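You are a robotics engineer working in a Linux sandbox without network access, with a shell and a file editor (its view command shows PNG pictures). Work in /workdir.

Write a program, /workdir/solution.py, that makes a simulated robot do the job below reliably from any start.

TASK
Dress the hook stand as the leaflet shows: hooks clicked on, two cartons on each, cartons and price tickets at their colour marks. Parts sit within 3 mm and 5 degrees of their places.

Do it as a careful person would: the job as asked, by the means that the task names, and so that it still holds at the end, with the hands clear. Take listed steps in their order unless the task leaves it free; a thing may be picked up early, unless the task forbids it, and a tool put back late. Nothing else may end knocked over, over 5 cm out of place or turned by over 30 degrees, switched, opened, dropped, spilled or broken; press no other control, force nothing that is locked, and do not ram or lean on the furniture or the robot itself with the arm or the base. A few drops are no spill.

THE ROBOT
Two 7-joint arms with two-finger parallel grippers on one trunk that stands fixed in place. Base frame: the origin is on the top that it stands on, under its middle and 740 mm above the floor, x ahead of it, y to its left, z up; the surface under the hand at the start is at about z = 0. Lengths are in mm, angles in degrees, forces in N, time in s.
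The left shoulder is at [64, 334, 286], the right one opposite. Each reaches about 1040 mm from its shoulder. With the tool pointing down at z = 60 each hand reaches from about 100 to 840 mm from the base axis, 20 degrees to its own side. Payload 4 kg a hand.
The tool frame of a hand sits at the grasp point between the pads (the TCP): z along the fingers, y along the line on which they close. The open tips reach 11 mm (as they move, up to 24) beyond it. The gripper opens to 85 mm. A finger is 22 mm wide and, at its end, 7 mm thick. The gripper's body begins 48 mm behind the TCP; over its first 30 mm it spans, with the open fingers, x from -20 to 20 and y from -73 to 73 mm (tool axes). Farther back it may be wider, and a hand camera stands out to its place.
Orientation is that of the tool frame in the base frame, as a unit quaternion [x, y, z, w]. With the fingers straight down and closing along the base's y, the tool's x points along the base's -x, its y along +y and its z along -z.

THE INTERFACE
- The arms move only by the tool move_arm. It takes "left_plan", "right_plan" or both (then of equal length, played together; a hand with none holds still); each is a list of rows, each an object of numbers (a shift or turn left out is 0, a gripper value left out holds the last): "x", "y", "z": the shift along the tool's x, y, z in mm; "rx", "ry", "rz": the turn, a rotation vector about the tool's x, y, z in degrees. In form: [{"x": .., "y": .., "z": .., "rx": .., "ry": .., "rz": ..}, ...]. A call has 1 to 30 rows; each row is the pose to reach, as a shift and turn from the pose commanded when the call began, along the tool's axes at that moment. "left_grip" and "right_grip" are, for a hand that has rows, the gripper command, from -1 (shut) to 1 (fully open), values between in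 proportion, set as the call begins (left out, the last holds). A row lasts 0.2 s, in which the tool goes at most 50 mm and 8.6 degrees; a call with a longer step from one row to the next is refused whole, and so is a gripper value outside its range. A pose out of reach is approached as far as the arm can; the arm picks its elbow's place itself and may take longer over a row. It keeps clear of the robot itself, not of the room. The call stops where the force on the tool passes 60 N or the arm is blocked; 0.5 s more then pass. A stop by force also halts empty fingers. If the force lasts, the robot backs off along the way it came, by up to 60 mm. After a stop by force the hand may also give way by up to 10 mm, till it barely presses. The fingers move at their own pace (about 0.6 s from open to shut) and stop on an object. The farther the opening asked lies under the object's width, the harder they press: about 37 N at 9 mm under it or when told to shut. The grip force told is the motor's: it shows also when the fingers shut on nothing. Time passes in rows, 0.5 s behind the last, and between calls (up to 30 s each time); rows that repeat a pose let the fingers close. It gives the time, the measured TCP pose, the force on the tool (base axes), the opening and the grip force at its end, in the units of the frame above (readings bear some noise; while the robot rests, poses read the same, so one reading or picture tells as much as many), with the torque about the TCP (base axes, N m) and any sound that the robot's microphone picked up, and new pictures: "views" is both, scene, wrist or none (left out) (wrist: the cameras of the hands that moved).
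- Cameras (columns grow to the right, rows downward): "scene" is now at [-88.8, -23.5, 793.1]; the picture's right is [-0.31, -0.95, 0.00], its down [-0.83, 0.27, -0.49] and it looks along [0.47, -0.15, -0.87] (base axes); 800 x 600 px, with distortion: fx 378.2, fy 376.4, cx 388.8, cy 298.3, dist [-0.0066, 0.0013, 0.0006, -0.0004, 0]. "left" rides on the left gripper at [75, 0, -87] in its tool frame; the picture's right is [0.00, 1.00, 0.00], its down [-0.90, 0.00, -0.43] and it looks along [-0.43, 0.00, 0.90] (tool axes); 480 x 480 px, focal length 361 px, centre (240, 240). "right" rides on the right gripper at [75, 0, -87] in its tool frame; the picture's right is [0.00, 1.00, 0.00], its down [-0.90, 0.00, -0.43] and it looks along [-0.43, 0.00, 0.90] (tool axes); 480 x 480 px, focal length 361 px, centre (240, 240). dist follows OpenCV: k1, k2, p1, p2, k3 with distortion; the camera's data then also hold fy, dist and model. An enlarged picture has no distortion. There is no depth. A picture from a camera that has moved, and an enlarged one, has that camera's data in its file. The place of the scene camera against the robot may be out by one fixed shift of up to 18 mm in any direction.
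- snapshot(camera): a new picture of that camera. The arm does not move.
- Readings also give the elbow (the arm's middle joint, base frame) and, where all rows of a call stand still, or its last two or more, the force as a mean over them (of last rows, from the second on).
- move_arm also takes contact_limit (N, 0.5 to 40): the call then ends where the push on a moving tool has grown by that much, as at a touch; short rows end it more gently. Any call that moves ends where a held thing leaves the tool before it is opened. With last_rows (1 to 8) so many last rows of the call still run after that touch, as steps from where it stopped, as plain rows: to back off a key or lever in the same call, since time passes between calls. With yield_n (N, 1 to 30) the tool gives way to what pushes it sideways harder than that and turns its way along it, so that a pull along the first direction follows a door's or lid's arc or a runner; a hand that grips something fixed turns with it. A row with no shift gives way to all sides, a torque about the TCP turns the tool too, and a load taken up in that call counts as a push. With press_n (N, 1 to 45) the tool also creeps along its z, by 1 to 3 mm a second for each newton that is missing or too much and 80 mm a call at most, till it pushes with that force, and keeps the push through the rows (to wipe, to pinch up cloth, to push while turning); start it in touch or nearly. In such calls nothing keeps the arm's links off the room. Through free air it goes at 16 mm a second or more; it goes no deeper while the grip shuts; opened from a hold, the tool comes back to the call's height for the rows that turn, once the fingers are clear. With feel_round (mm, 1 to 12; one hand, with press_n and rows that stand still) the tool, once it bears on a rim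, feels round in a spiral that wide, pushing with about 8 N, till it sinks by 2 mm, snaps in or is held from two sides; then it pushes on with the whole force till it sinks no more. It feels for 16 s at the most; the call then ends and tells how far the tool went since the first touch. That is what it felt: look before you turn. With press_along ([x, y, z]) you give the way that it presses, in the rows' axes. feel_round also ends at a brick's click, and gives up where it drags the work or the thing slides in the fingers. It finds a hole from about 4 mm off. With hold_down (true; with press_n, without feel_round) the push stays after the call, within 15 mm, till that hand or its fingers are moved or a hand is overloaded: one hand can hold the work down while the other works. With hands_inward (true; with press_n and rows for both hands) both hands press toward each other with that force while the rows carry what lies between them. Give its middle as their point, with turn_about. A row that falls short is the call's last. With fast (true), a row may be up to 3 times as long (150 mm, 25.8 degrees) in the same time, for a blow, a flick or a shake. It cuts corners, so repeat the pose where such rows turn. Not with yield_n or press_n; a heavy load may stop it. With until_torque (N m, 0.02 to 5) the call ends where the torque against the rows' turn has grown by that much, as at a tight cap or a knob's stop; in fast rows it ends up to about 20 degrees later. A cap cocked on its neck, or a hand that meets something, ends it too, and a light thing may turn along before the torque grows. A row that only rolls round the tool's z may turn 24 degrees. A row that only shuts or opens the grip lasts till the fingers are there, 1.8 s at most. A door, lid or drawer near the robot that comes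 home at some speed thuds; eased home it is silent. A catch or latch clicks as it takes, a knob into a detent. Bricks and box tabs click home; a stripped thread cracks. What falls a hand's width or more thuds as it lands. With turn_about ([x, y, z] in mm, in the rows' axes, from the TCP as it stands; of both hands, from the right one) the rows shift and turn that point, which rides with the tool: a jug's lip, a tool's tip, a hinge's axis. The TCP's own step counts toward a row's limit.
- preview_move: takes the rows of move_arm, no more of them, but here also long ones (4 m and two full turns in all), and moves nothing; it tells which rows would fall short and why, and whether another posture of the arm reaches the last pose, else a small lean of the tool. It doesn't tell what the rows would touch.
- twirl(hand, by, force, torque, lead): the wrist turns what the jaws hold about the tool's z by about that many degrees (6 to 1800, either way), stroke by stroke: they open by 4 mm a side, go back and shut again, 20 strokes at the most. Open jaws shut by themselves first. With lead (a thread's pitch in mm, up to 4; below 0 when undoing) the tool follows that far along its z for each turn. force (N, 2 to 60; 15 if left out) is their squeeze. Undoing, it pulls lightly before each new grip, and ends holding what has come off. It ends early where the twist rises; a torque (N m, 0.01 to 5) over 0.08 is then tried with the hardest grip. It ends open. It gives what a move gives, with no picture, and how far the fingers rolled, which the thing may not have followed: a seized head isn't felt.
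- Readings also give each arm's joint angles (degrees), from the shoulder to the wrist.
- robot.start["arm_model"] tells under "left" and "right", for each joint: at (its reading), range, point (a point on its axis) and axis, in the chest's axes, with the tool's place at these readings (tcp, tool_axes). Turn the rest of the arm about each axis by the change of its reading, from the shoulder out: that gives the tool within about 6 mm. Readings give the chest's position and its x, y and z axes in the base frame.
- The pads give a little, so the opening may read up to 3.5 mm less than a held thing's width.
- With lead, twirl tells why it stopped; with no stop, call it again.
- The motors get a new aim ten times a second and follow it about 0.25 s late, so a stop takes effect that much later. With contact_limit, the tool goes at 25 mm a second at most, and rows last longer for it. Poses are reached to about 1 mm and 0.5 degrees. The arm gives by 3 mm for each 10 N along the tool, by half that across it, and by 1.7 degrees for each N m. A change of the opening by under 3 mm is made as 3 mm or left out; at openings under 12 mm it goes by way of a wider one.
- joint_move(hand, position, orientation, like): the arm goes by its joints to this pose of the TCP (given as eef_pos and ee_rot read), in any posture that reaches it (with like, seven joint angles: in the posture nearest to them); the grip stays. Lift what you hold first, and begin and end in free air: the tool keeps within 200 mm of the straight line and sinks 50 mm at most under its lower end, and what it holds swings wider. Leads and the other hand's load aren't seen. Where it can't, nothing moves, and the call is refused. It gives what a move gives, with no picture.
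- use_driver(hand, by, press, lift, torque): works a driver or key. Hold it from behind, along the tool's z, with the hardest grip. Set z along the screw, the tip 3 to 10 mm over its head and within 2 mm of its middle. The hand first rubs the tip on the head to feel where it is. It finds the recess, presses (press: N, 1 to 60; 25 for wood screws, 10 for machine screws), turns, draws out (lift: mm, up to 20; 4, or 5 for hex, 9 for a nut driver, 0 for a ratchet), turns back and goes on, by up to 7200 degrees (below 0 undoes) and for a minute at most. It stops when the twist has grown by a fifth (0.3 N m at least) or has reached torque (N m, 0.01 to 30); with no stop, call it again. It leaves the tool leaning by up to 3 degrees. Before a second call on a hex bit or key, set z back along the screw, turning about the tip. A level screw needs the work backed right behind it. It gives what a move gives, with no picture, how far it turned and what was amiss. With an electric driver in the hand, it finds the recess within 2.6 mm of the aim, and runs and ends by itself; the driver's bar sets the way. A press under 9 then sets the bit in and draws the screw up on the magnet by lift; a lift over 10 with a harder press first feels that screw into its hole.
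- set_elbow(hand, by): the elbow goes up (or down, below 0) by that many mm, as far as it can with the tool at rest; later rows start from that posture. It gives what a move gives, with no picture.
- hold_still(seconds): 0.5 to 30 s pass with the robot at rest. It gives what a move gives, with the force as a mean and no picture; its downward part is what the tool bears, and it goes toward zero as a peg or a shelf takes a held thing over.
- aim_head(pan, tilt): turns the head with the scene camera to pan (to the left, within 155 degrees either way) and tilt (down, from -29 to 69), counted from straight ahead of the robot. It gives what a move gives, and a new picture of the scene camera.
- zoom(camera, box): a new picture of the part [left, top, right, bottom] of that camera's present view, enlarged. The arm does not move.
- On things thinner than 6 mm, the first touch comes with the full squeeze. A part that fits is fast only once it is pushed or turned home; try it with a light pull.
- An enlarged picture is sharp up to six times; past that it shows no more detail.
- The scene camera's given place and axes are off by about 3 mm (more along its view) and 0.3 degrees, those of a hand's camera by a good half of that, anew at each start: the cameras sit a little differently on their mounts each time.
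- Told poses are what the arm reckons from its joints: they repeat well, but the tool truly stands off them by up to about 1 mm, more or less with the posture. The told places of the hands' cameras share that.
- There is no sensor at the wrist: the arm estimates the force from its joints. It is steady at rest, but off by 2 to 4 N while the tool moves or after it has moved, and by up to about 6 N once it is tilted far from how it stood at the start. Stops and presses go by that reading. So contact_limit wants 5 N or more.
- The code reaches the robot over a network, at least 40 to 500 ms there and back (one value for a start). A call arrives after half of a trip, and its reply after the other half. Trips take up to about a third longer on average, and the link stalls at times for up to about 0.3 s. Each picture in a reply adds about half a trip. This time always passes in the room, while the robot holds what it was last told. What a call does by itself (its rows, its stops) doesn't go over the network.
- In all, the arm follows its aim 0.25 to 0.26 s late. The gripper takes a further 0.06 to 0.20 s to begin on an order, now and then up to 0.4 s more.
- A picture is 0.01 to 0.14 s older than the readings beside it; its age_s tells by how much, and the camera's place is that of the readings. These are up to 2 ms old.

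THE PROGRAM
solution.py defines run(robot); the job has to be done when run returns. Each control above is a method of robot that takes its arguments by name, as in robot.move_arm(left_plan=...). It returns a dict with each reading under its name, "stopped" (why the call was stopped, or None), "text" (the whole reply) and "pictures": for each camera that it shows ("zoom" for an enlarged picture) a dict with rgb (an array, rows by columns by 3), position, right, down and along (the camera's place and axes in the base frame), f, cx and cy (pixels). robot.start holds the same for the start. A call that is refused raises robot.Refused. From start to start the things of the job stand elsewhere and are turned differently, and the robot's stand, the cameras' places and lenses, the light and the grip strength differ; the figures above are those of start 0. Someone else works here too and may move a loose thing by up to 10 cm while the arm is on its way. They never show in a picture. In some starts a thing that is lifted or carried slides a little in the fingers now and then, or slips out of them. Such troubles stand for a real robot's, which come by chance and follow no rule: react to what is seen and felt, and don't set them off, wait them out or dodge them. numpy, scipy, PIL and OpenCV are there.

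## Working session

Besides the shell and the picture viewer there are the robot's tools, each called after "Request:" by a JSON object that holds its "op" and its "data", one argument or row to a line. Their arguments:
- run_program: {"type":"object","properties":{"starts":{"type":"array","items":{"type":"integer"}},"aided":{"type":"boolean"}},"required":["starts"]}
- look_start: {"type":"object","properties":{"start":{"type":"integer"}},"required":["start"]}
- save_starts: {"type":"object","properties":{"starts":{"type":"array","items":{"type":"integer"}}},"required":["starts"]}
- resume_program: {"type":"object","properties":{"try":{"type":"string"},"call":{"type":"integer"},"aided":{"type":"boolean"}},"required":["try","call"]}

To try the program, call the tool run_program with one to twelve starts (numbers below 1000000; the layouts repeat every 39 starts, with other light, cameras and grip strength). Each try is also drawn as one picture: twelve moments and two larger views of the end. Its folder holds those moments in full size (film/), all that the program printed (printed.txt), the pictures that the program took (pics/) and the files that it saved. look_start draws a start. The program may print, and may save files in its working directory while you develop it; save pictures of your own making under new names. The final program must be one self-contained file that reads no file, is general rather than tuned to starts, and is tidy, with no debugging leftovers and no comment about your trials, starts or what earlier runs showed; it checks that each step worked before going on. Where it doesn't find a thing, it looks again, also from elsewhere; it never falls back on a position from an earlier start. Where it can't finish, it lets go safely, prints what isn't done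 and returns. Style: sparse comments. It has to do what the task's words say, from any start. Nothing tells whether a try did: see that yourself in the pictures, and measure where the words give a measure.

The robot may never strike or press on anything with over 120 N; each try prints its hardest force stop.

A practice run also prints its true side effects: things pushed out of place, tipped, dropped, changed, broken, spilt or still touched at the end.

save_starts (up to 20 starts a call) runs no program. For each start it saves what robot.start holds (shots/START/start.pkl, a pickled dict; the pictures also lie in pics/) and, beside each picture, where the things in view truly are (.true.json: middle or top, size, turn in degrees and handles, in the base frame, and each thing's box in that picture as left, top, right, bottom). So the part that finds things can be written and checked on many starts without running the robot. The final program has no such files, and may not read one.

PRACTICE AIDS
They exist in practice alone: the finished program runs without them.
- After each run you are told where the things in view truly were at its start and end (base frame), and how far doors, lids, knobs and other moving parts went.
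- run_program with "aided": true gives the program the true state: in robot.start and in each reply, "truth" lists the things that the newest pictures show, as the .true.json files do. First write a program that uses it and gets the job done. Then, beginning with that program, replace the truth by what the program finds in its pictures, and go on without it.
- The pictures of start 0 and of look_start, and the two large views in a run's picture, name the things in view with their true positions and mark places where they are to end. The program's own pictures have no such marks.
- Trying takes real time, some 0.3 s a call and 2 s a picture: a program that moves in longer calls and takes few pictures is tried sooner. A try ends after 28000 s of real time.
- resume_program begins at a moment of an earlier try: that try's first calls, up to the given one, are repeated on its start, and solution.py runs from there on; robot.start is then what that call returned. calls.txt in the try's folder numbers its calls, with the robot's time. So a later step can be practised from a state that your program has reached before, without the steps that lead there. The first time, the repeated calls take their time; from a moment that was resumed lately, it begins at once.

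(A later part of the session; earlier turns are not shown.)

```bash
cd /workdir && cat src/a_geom.py
```

```text
"""Dress the hook stand in the leaflet's order: hooks, back cartons, front cartons, tickets.

Lengths are in mm and angles in degrees; poses are 4 x 4 matrices in the base frame.
"""
import contextlib
import copy
import functools
import itertools
import math
import re
from collections import Counter, namedtuple

import cv2
import numpy as np
from scipy import ndimage
from scipy.spatial.transform import Rotation


class Trouble(Exception):
    """A step did not work out; the caller looks again and plans anew."""


class OutOfReach(Trouble):
    """The arm would not get along these rows, and hasn't begun them."""


# ---------------------------------------------------------------- geometry

def pose(x=0.0, y=0.0, z=0.0, yaw=0.0, pitch=0.0, roll=0.0):
    a, b, c = math.radians(yaw), math.radians(pitch), math.radians(roll)
    ca, sa, cb, sb, cc, sc = math.cos(a), math.sin(a), math.cos(b), math.sin(b), math.cos(c), math.sin(c)
    return np.array([[ca * cb, ca * sb * sc - sa * cc, ca * sb * cc + sa * sc, x],
                     [sa * cb, sa * sb * sc + ca * cc, sa * sb * cc - ca * sc, y],
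                     [-sb, cb * sc, cb * cc, z],
                     [0.0, 0.0, 0.0, 1.0]])


def frame(position, axes=np.eye(3)):
    M = np.eye(4)
    M[:3, :3], M[:3, 3] = axes, position
    return M


inv = np.linalg.inv


def carry(M, points):
    """Points taken through one pose or through a stack of poses."""
    points = np.asarray(points, float)
    shift = M[..., :3, 3] if points.ndim == 1 else M[..., None, :3, 3]
    return points @ np.swapaxes(M[..., :3, :3], -1, -2) + shift


def unit(v):
    return v / (np.linalg.norm(v, axis=-1, keepdims=True) + 1e-9)


def moved(M, shift):
    return frame(M[:3, 3] + shift, M[:3, :3])


def raised(M, dz):
    return moved(M, (0.0, 0.0, dz))


def heading(M):
    return math.degrees(math.atan2(M[1, 0], M[0, 0]))


def level(X, z):
    return pose(*X[:2, 3], z, heading(X))


def apart(A, B, at=(0.0, 0.0, 0.0)):
    """Distance (of the point `at`) and angle between two poses."""
    cosine = (np.trace(A[:3, :3].T @ B[:3, :3]) - 1) / 2
    return np.linalg.norm(carry(A, at) - carry(B, at)), math.degrees(math.acos(np.clip(cosine, -1, 1)))


def between(A, B, s):
    turn = Rotation.from_matrix(A[:3, :3].T @ B[:3, :3]).as_rotvec()
    return frame(A[:3, 3] + s * (B[:3, 3] - A[:3, 3]), A[:3, :3] @ Rotation.from_rotvec(s * turn).as_matrix())


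def line(A, B, step, turn=8.0):
    """Poses from A (left out) to B."""
    distance, angle = apart(A, B)
    n = max(1, math.ceil(distance / step), math.ceil(angle / turn))
    return [between(A, B, i / n) for i in range(1, n + 1)]


def box(xs, ys, zs, place=np.eye(4)):
    span = np.array([xs, ys, zs], float)
    return place @ frame(span.mean(1)), np.abs(span[:, 1] - span[:, 0]) / 2


ZENITH = np.array([0.0, 0.0, 1e7])


class Boxes:
    def __init__(self, boxes):
        boxes = list(boxes)
        self.frames = np.array([b[0] for b in boxes]).reshape(-1, 4, 4)
        self.halves = np.array([b[1] for b in boxes]).reshape(-1, 3)

    def __iter__(self):
        return zip(self.frames, self.halves)

    def at(self, X):
        return list(zip(X @ self.frames, self.halves))

    def local(self, points, pick=slice(None)):
        F = self.frames[pick]
        return (points[None] - F[:, None, :3, 3]) @ F[:, :3, :3]

    def clearance(self, centres, radii):
        """Smallest gap between any of these balls and any box."""
        radii = np.broadcast_to(radii, centres.shape[:-1]).ravel()
        centres = centres.reshape(-1, 3)
        extent = (np.abs(self.frames[:, :3, :3]) @ self.halves[..., None])[..., 0]
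        middle, gap = self.frames[:, :3, 3], 60.0
        low, high = (centres - radii[:, None]).min(0) - gap, (centres + radii[:, None]).max(0) + gap
        near = np.all((middle + extent > low) & (middle - extent < high), axis=1)
        if not near.any():
            return gap
        out = np.abs(self.local(centres, near)) - self.halves[near, None]
        distance = np.linalg.norm(np.maximum(out, 0), axis=2) + np.minimum(out.max(2), 0)
        return min(gap, float((distance - radii).min()))

    def entry(self, eye, points, grow=0.0):
        """Where each sight line, counted from 0 at the eye to 1 at its point, first meets a box."""
        if not len(self.frames) or not len(points):
            return np.full(len(points), np.inf)
        start = self.local(eye[None])
        way = self.local(points) - start
        way[np.abs(way) < 1e-9] = 1e-9
        half = self.halves[:, None] + grow
        a, b = (-half - start) / way, (half - start) / way
        enter, leave = np.minimum(a, b).max(2), np.maximum(a, b).min(2)
        return np.where((enter < leave) & (leave > 0), enter, np.inf).min(0)

    def crossed(self, eye, points, until=1.0, grow=0.0):
        return self.entry(eye, points, grow) < until

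    def heights(self, points):
        """How high the boxes stand over these spots."""
        return ZENITH[2] * (1 - self.entry(ZENITH, points * (1, 1, 0)))


# ---------------------------------------------------------------- the things

class Shape:
    """Boxes that bound a thing, and points along the edges by which a camera knows it."""

    def __init__(self, solid, drawn, middle, bevels=(), wire=None, step=3.0, rests=(), two_faced=False):
        self.solid, self.drawn = Boxes(solid), Boxes(drawn)
        self.middle = np.array(middle, float)
        self.twins = [pose(), pose(yaw=180)] if two_faced else [pose()]
        rows, inner = [], []
        for (F, half), bevel in itertools.zip_longest(self.drawn, bevels, fillvalue=0.0):
            ticks = [np.linspace(-0.75, 0.75, 2 + int(h / step / 2)) * h if h > 4 else [0] for h in half]
            inner += list(carry(F, list(itertools.product(*ticks))))
            for a in np.flatnonzero(half > 0.7 * step):
                b, c = (a + 1) % 3, (a + 2) % 3
                n = max(2, round(2 * (half[a] - 1) / step))
                for sb, sc, t in itertools.product((-1, 1), (-1, 1), (np.arange(n) + 0.5) / n * 2 - 1):
                    p = np.zeros(3)
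                    p[[a, b, c]] = t * (half[a] - 1), sb * half[b], sc * half[c]
                    rows.append([*carry(F, p), *F[:3, a], *(sb * F[:3, b]), *(sc * F[:3, c]), bevel, 0])
        if wire is not None:
            for (p, q), side in itertools.product(zip(wire, wire[1:]), (-1, 1)):
                rows.append([*((p + q) / 2), *unit(q - p), *np.zeros(6), WIRE, side])
        rows = np.array(rows)
        self.points, self.along, self.face_a, self.face_b = np.split(rows[:, :12], 4, axis=1)
        self.radius, self.side = rows[:, 12], rows[:, 13]
        self.hull, self.inner = self.points[::max(1, len(rows) // 70)], np.array(inner)
        self.rests = [self.laid(turn) for turn in rests]

    def laid(self, turn):
        """The thing so turned and lying on z = 0, its middle over the origin."""
        lowest = (carry(turn, self.points)[:, 2] - WIRE * np.abs(self.side)).min()
        x, y, _ = carry(turn, self.middle)
        return moved(turn, (-x, -y, -lowest))

    def is_level(self, X):
        return any(rest[2, :3] @ X[2, :3] > 0.998 for rest in self.rests)

    def differs(self, A, B):
        """How far the thing's edges move from one pose to the other."""
        return min(np.linalg.norm(carry(A @ twin, self.hull) - carry(B, self.hull), axis=1).max() for twin in self.twins)


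# Stand: origin on the table under the middle of the rail, x to its front.
STATIONS = (-129.0, -43.0, 43.0, 129.0)
PLATE, RAIL_TOP, HOOK_SEAT = 12.0, 175.0, 151.0
SLOT_X, SLOT_TOP = 118.0, 21.7
MARKS = [box((84, 100), (y - 27, y + 27), (PLATE - 1, PLATE + 0.05)) for y in STATIONS]
CARTON_X = (27.3, 55.3)
# Hook: origin under the middle of the clip, x along the loop.
WIRE, WIRE_SLOPE, HOOK_TIP = 2.0, 5.0, 85.0
LOOP = pose(7.15, 0, 2.0, pitch=-WIRE_SLOPE)
# Carton and ticket: origin under their middle, x through their faces.
EYE_LOW, EYE_TOP = 78.0, 89.0
COLOURS = ("red", "green", "blue", "yellow")


def make_stand():
    body = [box((-35, 135), (-190, 190), (1.2, PLATE)), box((-4, 4), (-172, 172), (HOOK_SEAT - 0.3, RAIL_TOP - 1.7))]
    body += [box((-8, 8), (172 * s, 188 * s), (PLATE, 178)) for s in (-1, 1)]
    body += [box((SLOT_X - 6, SLOT_X + 6), (y - 30.2, y + 30.2), (PLATE, SLOT_TOP)) for y in STATIONS]
    body += [box((-2.5, 2.5), (-172, 172), (RAIL_TOP - 3, RAIL_TOP - 0.3))]
    ribs = [box((-4, 4), (y + 15.8 * s, y + 21.8 * s), (RAIL_TOP - 2, RAIL_TOP + 5)) for y in STATIONS for s in (-1, 1)]
    return Shape(body + ribs, body + MARKS, (60, 0, 60), bevels=(3, 0, 2, 2), step=5.0)


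def make_hook():
    clip = [box((4.15 * s, 7.15 * s), (-15, 15), (0, 24)) for s in (-1, 1)] + [box((-7.15, 7.15), (-15, 15), (24, 28))]
    side = np.linspace(1, 68, 23)
    bend = np.radians(np.linspace(-90, 90, 9)[1:-1])
    wire = [(s, -8, 0) for s in side] + [(68 + 8 * math.cos(a), 8 * math.sin(a), 0) for a in bend]
    wire += [(s, 8, 0) for s in side[::-1]]
    loop = [box((0, 74), (6 * s, 10 * s), (-2, 2), LOOP) for s in (-1, 1)] + [box((73, 78), (-8, 8), (-2, 2), LOOP)]
    rests = [pose(pitch=WIRE_SLOPE), pose(pitch=-90), pose(pitch=4, roll=90), pose(pitch=4, roll=-90),
             pose(pitch=13, roll=180), pose(roll=180)]
    return Shape([box((-7.15, 7.15), (-15, 15), (0, 28))] + loop, clip, (30, 0, 10), bevels=(0, 0, 1), wire=carry(LOOP, wire), rests=rests)


def make_carton():
    body, tab = box((-11, 11), (-27, 27), (0, 68)), (-0.7, 0.7)
    rim = [box(tab, (-23, 23), (68, EYE_LOW)), box(tab, (-23, 23), (EYE_TOP, 97))]
    rim += [box(tab, (14 * s, 23 * s), (EYE_LOW - 1, EYE_TOP + 1)) for s in (-1, 1)]
    return Shape([body, box(tab, (-23, 23), (68, 97))], [body] + rim, (0, 0, 45),
                 rests=[pose(), pose(pitch=-90), pose(roll=90)], two_faced=True)


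def make_ticket():
    card = [box((-1.5, 1.5), (-25, 25), (0, 38))]
    return Shape(card, card, (0, 0, 19), step=2.0, rests=[pose(), pose(pitch=-90)], two_faced=True)


STAND, HOOK, CARTON, TICKET = make_stand(), make_hook(), make_carton(), make_ticket()
RACK_FLOOR, RACK_TOP = 8.0, 17.0
TABLE = box((-3000, 3000), (-3000, 3000), (-100, 0))
POCKET = Boxes([box((-6, 6), (-30, 30), (0, RACK_TOP)), box((-20, 20), (-33, 33), (0, RACK_FLOOR - 1))])


# ---------------------------------------------------------------- the hand

FULL_GAP = 85.0
CAMERA = frame((75, 0, -87), np.array([[0, 1, 0], [-0.9023, 0, -0.4311], [-0.4311, 0, 0.9023]]).T)
CAMERA_SQUINT = 25.54
HIGH = 420.0


def tip_reach(gap):
    """How far the finger tips stand beyond the TCP at this opening."""
    return math.sqrt(57.5 ** 2 - (gap / 2 - 5.7) ** 2) - 33.0


@functools.lru_cache(maxsize=64)
def hand_balls(gap):
    """Balls (x, y, z, radius in the tool frame) that fill the gripper, its camera and the wrist."""
    g, t = gap / 2, tip_reach(gap)
    knuckle = np.array([np.interp(gap, (0, 34, 58, 85), (56, 61, 62.5, 62)),
                        np.interp(gap, (0, 34, 58, 85), (-61, -70, -77, -87))])
    heel, outer, root = np.array([g + 7.5, t - 43]), np.array([g + 25.5, t - 50]), np.array([13.0, -78.0])
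    finger = [(x, g + 3.6, t - 3.5 - z, 3.6) for x in (-7.5, -2.5, 2.5, 7.5) for z in range(0, 31, 6)]
    finger += [(x, g + 8, t - z, 5.5) for x in (-3, 3) for z in (10, 18, 26, 34)]
    for a, b, n, xs in ((heel, outer, 2, (-7, 7)), (outer, knuckle, 6, (-7, 7)), (heel, root, 5, (-13, 0, 13))):
        finger += [(x, *(a + (b - a) * s), 7.0) for x in xs for s in np.linspace(0, 1, n + 1)[:n + (b is knuckle)]]
    finger += [(0, 10, -63, 15), (0, 23, -80, 20), (0, 48, -80, 9), (56, 11, -149, 17), (56, 33, -149, 17)]
    body = [(0, 0, -z, 40) for z in (120, 150, 185, 220)] + [(0, 0, -z, 48) for z in (265, 309)]
    body += [(-42, 0, -92, 19), (-42, 0, -112, 19), (81, 0, -100, 21), (48, 0, -118, 9), (62, 0, -112, 9)]
    finger = np.array(finger)
    return np.vstack([finger, finger * (1, -1, 1, 1), body])


def looking(target, distance, side, slant):
    """Tool pose whose camera sees the target from the heading `side`, `slant` away from straight above."""
    R = pose(yaw=side, pitch=slant - CAMERA_SQUINT, roll=180)
    return moved(R, np.array(target, float) - carry(R @ CAMERA, (0, 0, distance)))


class Reach:
    """The arm with its elbow up: joint angles, room to the joint limits and where the links lie."""

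    def __init__(self, model, chest):
        points = np.array(model["point"]) + chest
        self.shoulder = np.array([points[0, 0], points[0, 1], points[1, 2]])
        self.upper = np.linalg.norm(points[3] - points[1])
        self.fore = np.linalg.norm(points[5] - points[3])
        self.hand = np.linalg.norm(np.array(model["tcp"]) + chest - points[5])
        self.sense = np.sign(model["axis"][0][2])
        self.home = pose(self.shoulder[0] + 360, self.shoulder[1], HIGH, roll=180)

    def wrist(self, tools):
        return tools[..., :3, 3] - self.hand * tools[..., :3, 2]

    def solve(self, tools):
        tools = np.reshape(tools, (-1, 4, 4))
        w = self.wrist(tools) - self.shoulder
        out, d = np.hypot(w[:, 0], w[:, 1]), np.linalg.norm(w, axis=1)
        swing = np.arctan2(w[:, 1], w[:, 0])
        bend = np.arccos(np.clip((d ** 2 - self.upper ** 2 - self.fore ** 2) / (2 * self.upper * self.fore), -1, 1))
        lift = np.arctan2(out, w[:, 2]) - np.arctan2(self.fore * np.sin(bend), self.upper + self.fore * np.cos(bend))
        forearm = Rotation.from_euler("ZY", np.stack([swing, lift + bend], 1)).as_matrix()
        Q = np.swapaxes(forearm, 1, 2) @ tools[:, :3, :3]
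        twist, nod = np.arctan2(Q[:, 1, 2], Q[:, 0, 2]), np.arccos(np.clip(Q[:, 2, 2], -1, 1))
        spin = np.arctan2(-Q[:, 2, 1], Q[:, 2, 0])
        s = self.sense
        q = np.degrees(np.stack([s * swing, lift, 0 * lift, bend, -s * twist, nod, -s * spin], 1))
        room = np.min([150 - np.abs(q[:, 0]), q[:, 1] + 30, (q[:, 3] - 18) / 2, (143 - q[:, 3]) * 2.5,
                       110 - np.abs(q[:, 4]), q[:, 5] - 14, (112 - q[:, 5]) * 1.5, (166 - np.abs(q[:, 6])) / 2,
                       (out - 120) / 4], axis=0)
        elbow = self.shoulder + self.upper * np.stack(
            [np.sin(lift) * np.cos(swing), np.sin(lift) * np.sin(swing), np.cos(lift)], 1)
        return q, room, elbow

    def room(self, tools):
        return float(self.solve(tools)[1].min())

    def lean(self, tools):
        """The upper arm's least angle from upright. Far below zero, the arm tends to wind up as it swings."""
        return float(self.solve(tools)[0][:, 1].min())

    def links(self, tools):
        elbow = self.solve(tools)[2][:, None]
        wrist = self.wrist(np.reshape(tools, (-1, 4, 4)))[:, None]
        s = np.linspace(0, 1, 5)[None, :, None]
        return np.concatenate([wrist + (elbow - wrist) * s, elbow + (self.shoulder - elbow) * s[:, 1:3]], axis=1)

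    def split(self, tool):
        """The tool's turn as tilt and spin against the direction in which the arm points."""
        w = self.wrist(tool) - self.shoulder
        R = (pose(yaw=math.degrees(math.atan2(w[1], w[0])), roll=180)[:3, :3]).T @ tool[:3, :3]
        axis = np.cross((0, 0, 1), R[:, 2])
        tilt = unit(axis) * math.atan2(np.linalg.norm(axis), R[2, 2])
        rest = Rotation.from_rotvec(tilt).as_matrix().T @ R
        return np.append(tilt, math.atan2(rest[1, 0], rest[0, 0]))

    def arc(self, A, B, height, slope, bulge):
        """Poses from A to B: up to `height` at `slope`, the wrist bulging aside, the spin never wrapping."""
        a, b = self.wrist(A)[:2], self.wrist(B)[:2]
        from_turn, to_turn = self.split(A), self.split(B)
        length = np.linalg.norm(b - a)
        run = max(length, np.linalg.norm((B - A)[:2, 3]), 30.0)
        n = math.ceil(max(run / 25, np.degrees(np.linalg.norm(to_turn - from_turn)) / 8, 3))
        s = np.linspace(0, 1, n + 1)
        aside = unit(np.array([a[1] - b[1], b[0] - a[0]]))
        xy = a + np.outer(s, b - a) + np.outer(bulge * np.sin(np.pi * s), aside)
        turn = from_turn + np.outer(s, to_turn - from_turn)
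        out = xy - self.shoulder[:2]
        R = (Rotation.from_euler("ZX", np.stack([np.arctan2(out[:, 1], out[:, 0]), 0 * s + np.pi], 1))
             * Rotation.from_rotvec(turn[:, :3]) * Rotation.from_rotvec(np.outer(turn[:, 3], (0, 0, 1)))).as_matrix()
        z = np.minimum(height, np.minimum(A[2, 3] + slope * (run * s + 5), B[2, 3] + slope * (run * (1 - s) + 5)))
        z = np.maximum(z, A[2, 3] + s * (B[2, 3] - A[2, 3]))
        way = [frame((*(p + self.hand * r[:2, 2]), h), r) for p, r, h in zip(xy, R, z)]
        return np.array([M for P, Q in zip([A] + way, way + [B]) for M in line(P, Q, 30, 12)])
```

```bash
cd /workdir && cat src/c_arm.py; cat dev/tr.sh; cat dev/at_stand.py; cat dev/trace.py; cat dev/builds.sh; cat dev/build.sh
```

```text
# ---------------------------------------------------------------- moving

STRIDE = 45.0


def paced(way, step, reach, turn=8.0):
    """The way cut into equal rows, its first pose left out."""
    swings = np.abs(np.diff(np.unwrap(reach.solve(np.array(way))[0][:, 0], period=360)))
    costs = [max(d / step, a / turn, s / turn, 1e-6) for (d, a), s in zip(map(apart, way, way[1:]), swings)]
    marks = np.concatenate([[0], np.cumsum(costs)])
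    places = np.interp(np.linspace(0, marks[-1], math.ceil(marks[-1]) + 1)[1:], marks, range(len(way)))
    return [between(way[int(s)], way[min(int(s) + 1, len(way) - 1)], s % 1) for s in places]


class Arm:
    """Sends one arm its rows, keeps track of its tool and of where it was at each sound, and takes its pictures."""

    def __init__(self, robot, side):
        self.robot, self.side = robot, side
        self.reach = Reach(robot.start["arm_model"][side], np.array(robot.start["chest position"]))
        self.seats, self.trim, self.mount, self.view = [], np.eye(4), CAMERA, None
        self.heard = {}
        self.take_in(robot.start)
        self.aim = self.tool

    def take_in(self, reply):
        self.reply = reply
        self.tool = frame(self.read("eef_pos"), Rotation.from_quat(self.read("ee_rot")).as_matrix())
        self.gap = float(self.read("finger_gap"))

    def read(self, name):
        return np.array(self.reply[f"{self.side}_{name}"], float)

    def call(self, control, **arguments):
        try:
            self.take_in(getattr(self.robot, control)(**arguments))
        except self.robot.Refused as refusal:
            raise Trouble(str(refusal)) from refusal
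        for sounds in re.findall(r"^heard(.*)", self.reply["text"], re.MULTILINE):
            self.heard.update(dict.fromkeys(re.findall(r"\w+", sounds), self.tool[:3, 3]))
        self.aim = self.tool

    def holding(self):
        return self.read("finger_force") > 4 and self.gap > 1.2

    def develop(self):
        """The camera's place is told more finely than the tool's, so the tool is taken from it."""
        picture = self.reply["pictures"][self.side]
        camera = camera_of(picture)
        seat = inv(CAMERA) @ inv(self.tool) @ camera
        self.seats.append([*seat[:3, 3], *Rotation.from_matrix(seat[:3, :3]).as_rotvec(degrees=True)])
        self.mount = CAMERA @ twist(np.mean(self.seats, axis=0)) @ self.trim
        camera = camera @ self.trim
        self.aim = self.tool = camera @ inv(self.mount)
        self.view = View(picture, camera, self.view and self.view.balance, self.fingers_at(self.tool, self.gap))
        return self.view

    @staticmethod
    def fingers_at(tool, gap):
        balls = hand_balls(round(gap, 1))
        balls = balls[balls[:, 2] > -90]
        return np.column_stack([carry(tool, balls[:, :3]), balls[:, 3]])

    def foresee(self, tool):
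        """The geometry of the view that the camera would have there."""
        view = copy.copy(self.view)
        view.camera, view.hand = tool @ self.mount, self.fingers_at(tool, FULL_GAP)
        return view

    def rows(self, legs, step):
        rows = []
        for leg in legs:
            last = rows[-1] if rows else self.aim
            rows += rows[-1:] + paced([last, *np.reshape(leg, (-1, 4, 4))], step, self.reach)
        return rows

    def send(self, rows, opening=None, look=False, touch=None, preview=False):
        order = {f"{self.side}_plan": [self.row(M) for M in rows]}
        if preview and "fall short" in (text := self.robot.preview_move(**order)["text"]):
            note("  preview", text)
            raise OutOfReach(text)
        if opening is not None:
            order[f"{self.side}_grip"] = float(np.clip(2 * opening / FULL_GAP - 1, -1, 1))
        if touch is not None:
            order["contact_limit"] = touch
        self.call("move_arm", views="wrist" if look else "none", **order)
        stopped = self.reply["stopped"]
        if stopped and touch is not None and "as was asked" in stopped:
            return True
        if stopped:
            raise Trouble(stopped)
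        self.aim = rows[-1]
        if look:
            self.develop()
        return False

    def go(self, *legs, step=STRIDE, opening=None, look=False, touch=None):
        """Go along the legs, each a pose or a way. Tells whether a touch of `touch` N ended the move."""
        rows = self.rows(legs, step)
        rows += rows[-1:] * (look and touch is None)
        chunks = np.array_split(np.array(rows), math.ceil(len(rows) / 30))
        return any(self.send(chunk, opening, look and chunk is chunks[-1], touch) for chunk in chunks)

    def fly(self, arcs, opening):
        """Go along arcs through free air and take a picture. A swing twists the upper arm, the more so the
        more upright it stands, so long ones are cut into stages."""
        rows = self.rows(arcs, STRIDE)
        q = self.reach.solve(np.array([self.aim, *rows]))[0]
        twist = np.abs(np.diff(np.unwrap(q[:, 0], period=360))) * np.interp(q[1:, 1], (0, 25), (1.2, 0.5))
        spent = np.cumsum(np.maximum(twist / 50, 1 / 27))
        ends = np.searchsorted(spent, np.linspace(0, spent[-1], math.ceil(spent[-1]) + 1)[1:-1])
        stages = np.split(np.array(rows + rows[-1:]), ends)
        for stage in stages:
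            self.send(stage, opening, stage is stages[-1], preview=True)
            self.raise_elbow()

    def row(self, M):
        step = inv(self.aim) @ M
        values = [*step[:3, 3], *Rotation.from_matrix(step[:3, :3]).as_rotvec(degrees=True)]
        return dict(zip(("x", "y", "z", "rx", "ry", "rz"), map(float, values)))

    def fingers(self, opening):
        self.go(self.aim, opening=opening)

    def joint_move(self, M):
        """Go by the joints to this pose, with the elbow up; false if that is refused."""
        with contextlib.suppress(Trouble):
            self.call("joint_move", hand=self.side, position=M[:3, 3].tolist(), like=self.reach.solve(M)[0][0].tolist(),
                      orientation=Rotation.from_matrix(M[:3, :3]).as_quat().tolist())
            return True
        return False

    def fold(self, M):
        """Go by the joints to this pose; where that is refused, set out from elsewhere."""
        for stop in (self.reach.home, between(self.tool, M, 0.5), raised(self.reach.home, 100), between(self.reach.home, M, 0.5)):
            if self.joint_move(M):
                return
            if not self.joint_move(stop):
                with contextlib.suppress(OutOfReach):
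                    self.send(self.rows([moved(self.tool, (self.reach.home - self.tool)[:3, 3] / 3)], STRIDE), preview=True)
        if not self.joint_move(M):
            raise Trouble(f"the {self.side} arm can't change its posture")

    def raise_elbow(self):
        """Undo the upper arm's twist with the tool at rest. Near upright, the elbow's height doesn't tell it."""
        q, _, elbow = self.reach.solve(self.tool)
        twist = abs(self.read("joint angles")[2])
        if q[0, 1] < 12 and 35 < twist < 100:
            self.joint_move(self.tool)
        elif twist > 35 or np.linalg.norm(elbow[0] - self.read("elbow")) > 70:
            self.call("set_elbow", hand=self.side, by=200)

    def straighten(self):
        """Back to the posture for which moves are planned."""
        if np.abs(self.read("joint angles") - self.reach.solve(self.tool)[0]).max() > 90:
            self.send(self.rows([raised(self.tool, max(10.0, HIGH - self.tool[2, 3]))], STRIDE), preview=True)
            self.fold(self.reach.home)

    def wait(self):
        self.call("hold_still", seconds=1.0)
#!/bin/bash
# tr.sh RUN [from] [to]: the main lines of a trace
awk -F'[][ ]+' -v a=${2:-0} -v b=${3:-99999} '$2>=a && $2<=b' /workdir/runs/$1/trace.txt | grep -E "=====|dropped|made out|TROUBLE|trouble|aside|plan |lost|bear|HARNESS|left the tool|$4xxxx" | grep -v "trouble harness" | sed -E 's/; the commanded.*one//; s/stopped in row [0-9]+ \([a-z]+ hand\): //' | cut -c1-175
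# ---- test harness: lets parts fall at the stand
_rng, _had = np.random.default_rng(__SALT__), set()
def _fall(self, where):
    note("HARNESS drop", where, self.load.paint)
    self.arm.fingers(self.arm.gap + 10)
    self.arm.fingers(0.0)
    raise Trouble("harness")
def _approach(self, job):
    global _rng
    if not _had: _rng = np.random.default_rng(__SALT__ + int(abs(self.world.stand[0, 3]) * 10))
    when = None if job.name in _had or _rng.random() > __P__[job.step] else _rng.choice(["gate", "gate", "half", "near"])
    _had.add(job.name)
    if when:
        gate = self.planner().gate(job, inv(self.in_hand))
        self.travel(gate)
        if when != "gate":
            self.work(between(gate, self.bring(job.near), 0.5 if when == "half" else 1.0), step=25)
        _fall(self, when)
    _approach0(self, job)
_approach0, Dresser.approach = Dresser.approach, _approach


# ---- development only: record and trace
import pickle as _pickle, time as _time, traceback as _tb
_run = run
class _Tap:
    def __init__(s, robot):
        s.r, s.Refused, s.start, s.log, s.n = robot, robot.Refused, robot.start, [], 0
        s.keep('start', {}, robot.start)
    def keep(s, name, args, reply):
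        r = dict(reply)
        if r.get('pictures'):
            r['pictures'] = {k: dict(p, rgb=cv2.imencode('.png', np.ascontiguousarray(p['rgb']))[1]) for k, p in r['pictures'].items()}
        with open('replies.pkl', 'ab') as f: _pickle.dump((name, args, r), f)
    def __getattr__(s, name):
        def call(**args):
            try:
                reply = getattr(s.r, name)(**args)
            except s.Refused as e:
                s.keep(name, args, {'refused': str(e)}); note('REFUSED', name, str(e)[:200]); raise
            s.n += 1; _T['n'] = s.n; _T['clock'] = reply.get('clock', _T['clock'])
            s.keep(name, args, reply)
            h = [l for l in reply.get('text', '').split('\n') if l.startswith('heard')]
            if reply.get('stopped') or h: note('  !', (reply.get('stopped') or '')[:150], h)
            return reply
        return call
_T = dict(n=0, clock=0)
def note(*a):
    with open('trace.txt', 'a') as f: print(f"[{_T['n']:3d} {_T['clock']:6.1f}]", *a, file=f)
import warnings as _w; _w.simplefilter('ignore'); np.set_printoptions(suppress=True, linewidth=200)
def six(X):
    return np.round([*X[:3, 3], *Rotation.from_matrix(X[:3, :3]).as_euler('ZYX', degrees=True)], 1).tolist()
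def run(robot):
    t = _time.process_time()
    try:
        _run(_Tap(robot))
    except Exception:
        note(_tb.format_exc()); print(_tb.format_exc())
    print('calls', _T['n'], 'clock', _T['clock'], 'cpu', round(_time.process_time() - t))
#!/bin/bash
# builds.sh "(P hook, back, front, ticket)" SALT
cd /workdir; sed -e "s/__P__/$1/; s/__SALT__/$2/g" dev/at_stand.py > /tmp/x_at.py; dev/build.sh /tmp/x_at.py
#!/bin/bash
# build.sh [extra file]: development build with tracing
cd /workdir
python3 - "$@" <<'PY'
import glob,sys
parts=[open(f).read() for f in sorted(glob.glob('src/*.py'))+sys.argv[1:]]
open('solution.py','w').write('\n\n'.join(parts)+open('dev/trace.py').read())
PY
python3 -m py_compile solution.py
```

```bash
cd /workdir && dev/tr.sh 030_start23 0 1200 | head -150
```

```text
[ 42   82.4] ===== hook at the red mark
[ 42   82.4] plan fit metal [200.2, -498.4, 0.5, -6.3, 5.1, 0.0] 24.0 [0.0, 20.0, 180.0] (52, 2) None
[ 58  109.7] ===== hook at the green mark
[ 58  109.7] plan fit metal [204.1, -613.6, 1.1, 32.0, 5.5, 0.3] 24.0 [0.0, 20.0, 180.0] (52, 2) None
[ 67  125.8] HARNESS drop half metal
[ 71  130.7] dropped [ 305. -291.    0.]
[ 73  132.4] ===== hook at the green mark
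[ 83  147.4]   made out 284 metal [320.1, -351.9, 27.7, -166.6, 6.2, 90.0]
[ 83  147.4] plan shift metal [320.1, -351.9, 27.7, -166.6, 6.2, 90.0] -10.0 [-140.0, 0.0, -90.0] (50, 4) [250.1, -690.0, 15.5, 90.2, 4.0, 90.0]
[100  188.0] plan fit metal [437.7, -499.7, -0.3, 18.5, 5.2, -0.3] 24.0 [0.0, 20.0, 180.0] (52, 2) None
[116  215.8] ===== hook at the blue mark
[116  215.8] plan fit metal [304.2, -22.5, 0.1, 13.5, 5.3, -0.1] 19.1 [0.0, 20.0, 180.0] (40, 2) None
[125  233.1] HARNESS drop near metal
[129  237.8] dropped [ 305. -206.    0.]
[131  239.5] ===== hook at the blue mark
[145  261.2]   made out 284 metal [369.4, -143.0, 12.8, 59.9, 6.6, 0.8]
[145  261.2] plan fit metal [369.4, -143.0, 12.8, 59.9, 6.6, 0.8] 24.0 [0.0, 20.0, 180.0] (52, 2) None
[161  290.5] ===== hook at the yellow mark
[161  290.5] plan shift metal [250.8, -689.3, 15.6, 90.7, 4.0, 90.2] -5.3 [90.0, 52.0, 180.0] (36.3, 2) [290.8, -659.9, 0.6, -179.8, 5.0, 0.0]
[177  321.0] plan fit metal [290.8, -659.9, 0.6, -179.8, 5.0, 0.0] 24.0 [0.0, 20.0, 180.0] (52, 2) None
[190  343.0] HARNESS drop gate metal
[193  346.8] dropped [ 304. -120.    0.]
[195  348.5] ===== hook at the yellow mark
[206  368.2]   made out 284 metal [384.0, -85.6, 12.0, 13.0, 5.3, 2.6]
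[206  368.2] plan fit metal [384.0, -85.6, 12.0, 13.0, 5.3, 2.6] 24.0 [0.0, 20.0, 180.0] (52, 2) None
[224  397.9] ===== back red carton
[224  397.9] plan fit red [425.1, -655.0, -1.2, -1.0, -0.1, 0.0] 24.0 [0.0, 20.0, 180.0] (76, 2) None
[234  414.8] HARNESS drop half red
[238  420.0] dropped [ 406. -378.    0.]
[238  420.0] ===== back red carton
[247  435.2]   made out 372 red [379.0, -373.9, 23.4, -104.8, -89.1, 84.7]
[247  435.2] plan drag red [379.0, -373.9, 23.4, -104.8, -89.1, 84.7] -54.1 [150.8, 35.3, -45.1] (6.0, 4) [393.9, -348.8, 23.4, -104.8, -89.1, 84.7]
[252  454.1]   bear [-1.4, 0.9, -0.3, 0.0, 0.4, 0.2] [ 1.8 -2.5 -2. ]
[265  475.9]   made out 372 red [392.7, -350.8, 22.6, -88.3, -89.2, 67.8]
[265  475.9] plan shift red [392.7, -350.8, 22.6, -88.3, -89.2, 67.8] -18.0 [180.0, 44.0, -0.0] (76, 4) [329.0, 25.6, 11.0, -49.8, -90.0, 0.0]
[280  508.7] plan fit red [294.8, 213.3, -0.6, 144.6, -0.1, 0.3] 24.0 [0.0, 20.0, 180.0] (76, 2) None
[295  540.8] ===== back green carton
[295  540.8] plan fit green [353.9, -780.3, -0.8, 86.6, 0.1, 0.0] 24.0 [0.0, 20.0, 180.0] (76, 2) None
[308  566.5] ===== back blue carton
[308  566.5] plan fit blue [478.5, -764.4, -0.7, 50.2, -0.0, 0.0] 24.0 [0.0, 20.0, 180.0] (76, 2) None
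[316  581.4] HARNESS drop gate blue
[319  585.6] dropped [ 405. -205.    0.]
[325  592.1] ===== back blue carton
[334  608.3]   made out 372 blue [389.5, -207.0, 22.2, 5.4, -89.4, -6.2]
[334  608.3] plan shift blue [389.5, -207.0, 22.2, 5.4, -89.4, -6.2] -12.4 [180.0, 40.0, -0.0] (76, 4) [368.8, -665.4, 11.0, 50.2, -90.0, 0.0]
[344  629.5]   ! the held thing left the tool ['heard: thud']
[344  629.5] TROUBLE the held thing left the tool
[345  631.1] dropped [ 365. -247.    0.]
[351  637.9] ===== back yellow carton
[351  637.9] plan fit yellow [377.5, -553.8, -1.7, 171.4, 0.1, 0.1] 24.0 [0.0, 20.0, 180.0] (76, 2) None
[359  652.8] HARNESS drop gate yellow
[362  657.0] dropped [ 405. -120.    0.]
[368  664.0] ===== back yellow carton
[375  676.2]   made out 372 yellow [402.5, -117.2, 21.7, -14.4, -88.8, -11.9]
[375  676.2] plan shift yellow [402.5, -117.2, 21.7, -14.4, -88.8, -11.9] -11.9 [180.0, 44.0, -0.0] (76, 4) [460.7, -560.9, 11.0, 25.1, -90.0, 0.0]
[392  712.2] plan fit yellow [442.9, 222.1, 0.2, 150.9, -0.1, -0.4] 24.0 [0.0, 20.0, 180.0] (76, 2) None
[405  740.9] ===== back blue carton
[415  756.8]   made out 372 blue [494.8, -309.3, 10.3, -97.3, -89.6, 6.9]
[415  756.8] plan fit blue [200.2, 115.7, -0.8, 13.6, -0.1, -0.0] 24.0 [0.0, 20.0, 180.0] (76, 2) None
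[437  794.1] ===== front red carton
[437  794.1] plan shift red [329.5, 25.9, 10.1, -26.0, -89.6, -23.7] 1.6 [0.0, 52.0, 180.0] (76, 2) [260.0, 140.0, 0.0, 0.1, 0.0, 0.0]
[451  821.8] plan fit red [260.0, 140.0, 0.0, 0.1, 0.0, 0.0] 24.0 [0.0, 20.0, 180.0] (76, 2) None
[464  844.9] ===== front green carton
[464  844.9] plan fit green [446.2, 36.3, -0.8, 39.6, -0.1, -0.1] 24.0 [0.0, 20.0, 180.0] (76, 2) None
[472  858.6] HARNESS drop gate green
[475  862.6] dropped [ 406. -292.    0.]
[487  877.8] ===== back green carton
[487  877.8] plan unhang red [361.2, -377.7, 70.3, 0.1, -0.9, 0.0] 23.9 [0.0, 20.0, 180.0] (76, 2) None
[599 1064.6] TROUBLE the part can't be found
[600 1066.3] ===== back green carton
[658 1167.4] TROUBLE the part can't be found
[659 1169.2] ===== back green carton
[718 1269.1] TROUBLE the part can't be found
[719 1270.9] ===== back green carton
[776 1363.9]   made out 372 green [395.2, -289.3, 22.0, -62.5, -89.2, 42.9]
[776 1363.9] plan shift green [395.2, -289.3, 22.0, -62.5, -89.2, 42.9] -18.3 [180.0, 44.0, -0.0] (76, 4) [345.0, 60.1, 11.0, 0.2, -90.0, 0.0]
[788 1389.8] TROUBLE the arm falls short
[795 1406.6]   lost green [328.7, 62.3, 93.8, -172.9, -11.1, -179.9] [ 0.15 48.   -0.49]
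[795 1406.6] ===== back green carton
[802 1420.2]   made out 372 green [413.2, 71.9, 9.8, 4.1, -89.0, 2.3]
[802 1420.2] plan shift green [413.2, 71.9, 9.8, 4.1, -89.0, 2.3] 2.0 [-180.0, -52.0, -180.0] (76, 2) [300.0, 60.0, 0.0, 0.2, 0.0, 0.0]
[862 1515.0]   made out 372 green [317.5, -294.8, 66.5, 0.4, -1.1, 0.2]
[862 1515.0] plan fit green [317.5, -294.8, 66.5, 0.4, -1.1, 0.2] 4.4 [0.0, 37.5, 180.0] (70, 4) None
[880 1548.4] ===== front red carton
[880 1548.4] plan fit red [260.0, -700.0, 0.0, 0.2, 0.0, 0.0] 24.0 [0.0, 20.0, 180.0] (76, 2) None
[895 1574.5] ===== front green carton
[895 1574.5] plan fit green [300.0, 60.0, 0.0, 0.2, 0.0, 0.0] 24.0 [0.0, 20.0, 180.0] (76, 2) None
[908 1598.4] ===== front blue carton
[908 1598.4] plan fit blue [495.0, -310.0, 8.5, -42.1, -89.2, -48.4] 6.6 [0.0, 35.0, 180.0] (76, 2) None
[922 1629.1] ===== front yellow carton
[922 1629.1] plan shift yellow [461.5, -561.0, 10.1, 18.6, -89.6, 6.3] 2.0 [-180.0, -52.0, -180.0] (76, 2) [420.0, -580.0, 0.0, 25.2, 0.0, 0.0]
[936 1657.7]   lost yellow [420.0, -580.0, 0.0, 25.2, 0.0, 0.0] [ 0.19 31.    0.36]
[942 1666.5]   made out 372 yellow [434.5, -571.1, -0.8, 25.2, -0.2, 0.1]
[942 1666.5] plan fit yellow [434.5, -571.1, -0.8, 25.2, -0.2, 0.1] 24.0 [0.0, 20.0, 180.0] (76, 2) None
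[963 1703.7] ===== red ticket
[963 1703.7] plan fit red [133.4, -7.1, 8.0, 145.0, -0.2, -0.4] 24.0 [0.0, 30.0, 180.0] (72, 2) None
[976 1729.0] ===== green ticket
[976 1729.0] plan shift green [193.1, -48.6, 7.9, 144.9, 0.2, 0.3] 2.0 [0.0, 0.0, 180.0] (72, 2) [300.0, 60.0, 0.0, 0.1, 0.0, 0.0]
[992 1760.0] plan fit green [300.0, 60.0, 0.0, 0.1, 0.0, 0.0] 24.0 [0.0, 30.0, 180.0] (72, 2) None
[1000 1774.1] HARNESS drop gate green
[1003 1778.2] dropped [ 423. -292.    0.]
[1009 1784.5] ===== green ticket
[1016 1801.6]   made out 176 green [355.6, -550.5, 24.6, 172.6, -0.2, -89.8]
[1016 1801.6] plan shift green [355.6, -550.5, 24.6, 172.6, -0.2, -89.8] 2.0 [90.0, -52.0, 180.0] (25, 2) [380.0, -620.0, 0.0, 0.1, 0.0, 0.0]
[1038 1840.8] plan fit green [381.6, -621.2, -0.1, 0.8, 0.0, -0.0] 24.0 [0.0, 30.0, 180.0] (72, 2) None
[1051 1866.1] ===== blue ticket
[1051 1866.1] plan fit blue [102.9, 13.1, 7.4, 145.0, 0.1, -0.1] 9.4 [0.0, 40.0, 180.0] (60, 4) None
[1059 1888.3] TROUBLE the part can't be fitted as it is held
[1067 1899.7] ===== blue ticket
[1067 1899.7] plan fit blue [301.9, 60.2, -0.8, 0.4, 0.1, 0.0] 24.0 [0.0, 30.0, 180.0] (72, 2) None
[1075 1912.6] HARNESS drop gate blue
[1078 1916.4] dropped [ 422. -206.    0.]
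[1084 1923.2] ===== yellow ticket
[1084 1923.2] plan fit yellow [162.6, -27.6, 7.3, 145.5, 0.2, -0.1] 22.0 [0.0, 20.0, 180.0] (72, 2) None
[1096 1946.1] ===== blue ticket
[1106 1963.1]   made out 176 blue [423.5, -204.9, 49.1, -0.4, -1.0, -179.8]
[1106 1963.1] plan unhang blue [361.8, -205.6, 70.6, 0.1, -0.7, -0.0] 19.9 [0.0, 25.0, 180.0] (76, 2) None
[1120 1991.0] plan unhang green [362.4, -291.7, 70.8, 0.3, -0.8, -0.0] 20.4 [0.0, 25.0, 180.0] (76, 2) None
[1134 2018.3] plan unhang yellow [361.5, -118.9, 70.7, 0.9, -0.8, -0.0] 24.0 [0.0, 20.0, 180.0] (76, 2) None
[1148 2046.3] plan unhang blue [335.0, -206.5, 68.3, -0.1, -1.1, -0.3] 20.7 [0.0, 25.0, 180.0] (76, 2) None
[1162 2073.7] plan unhang yellow [334.8, -119.6, 68.3, -0.5, -1.0, -0.0] 24.0 [0.0, 20.0, 180.0] (76, 2) None
[1176 2101.7] TROUBLE the carton that is in the way can't be taken off
[1177 2106.1] ===== back blue carton
[1177 2106.1] plan fit blue [300.6, 59.8, -0.6, 0.1, 0.1, 0.1] 24.0 [0.0, 20.0, 180.0] (76, 2) None
[1185 2118.2]   lost blue [423.5, -204.9, 49.1, -0.4, -1.0, -179.8] [ 0.3  33.    0.85]
[1190 2128.9] ===== back yellow carton
[1190 2128.9] plan fit yellow [420.0, 60.0, 0.0, 0.1, 0.0, 0.0] 24.0 [0.0, 20.0, 180.0] (76, 2) None
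```

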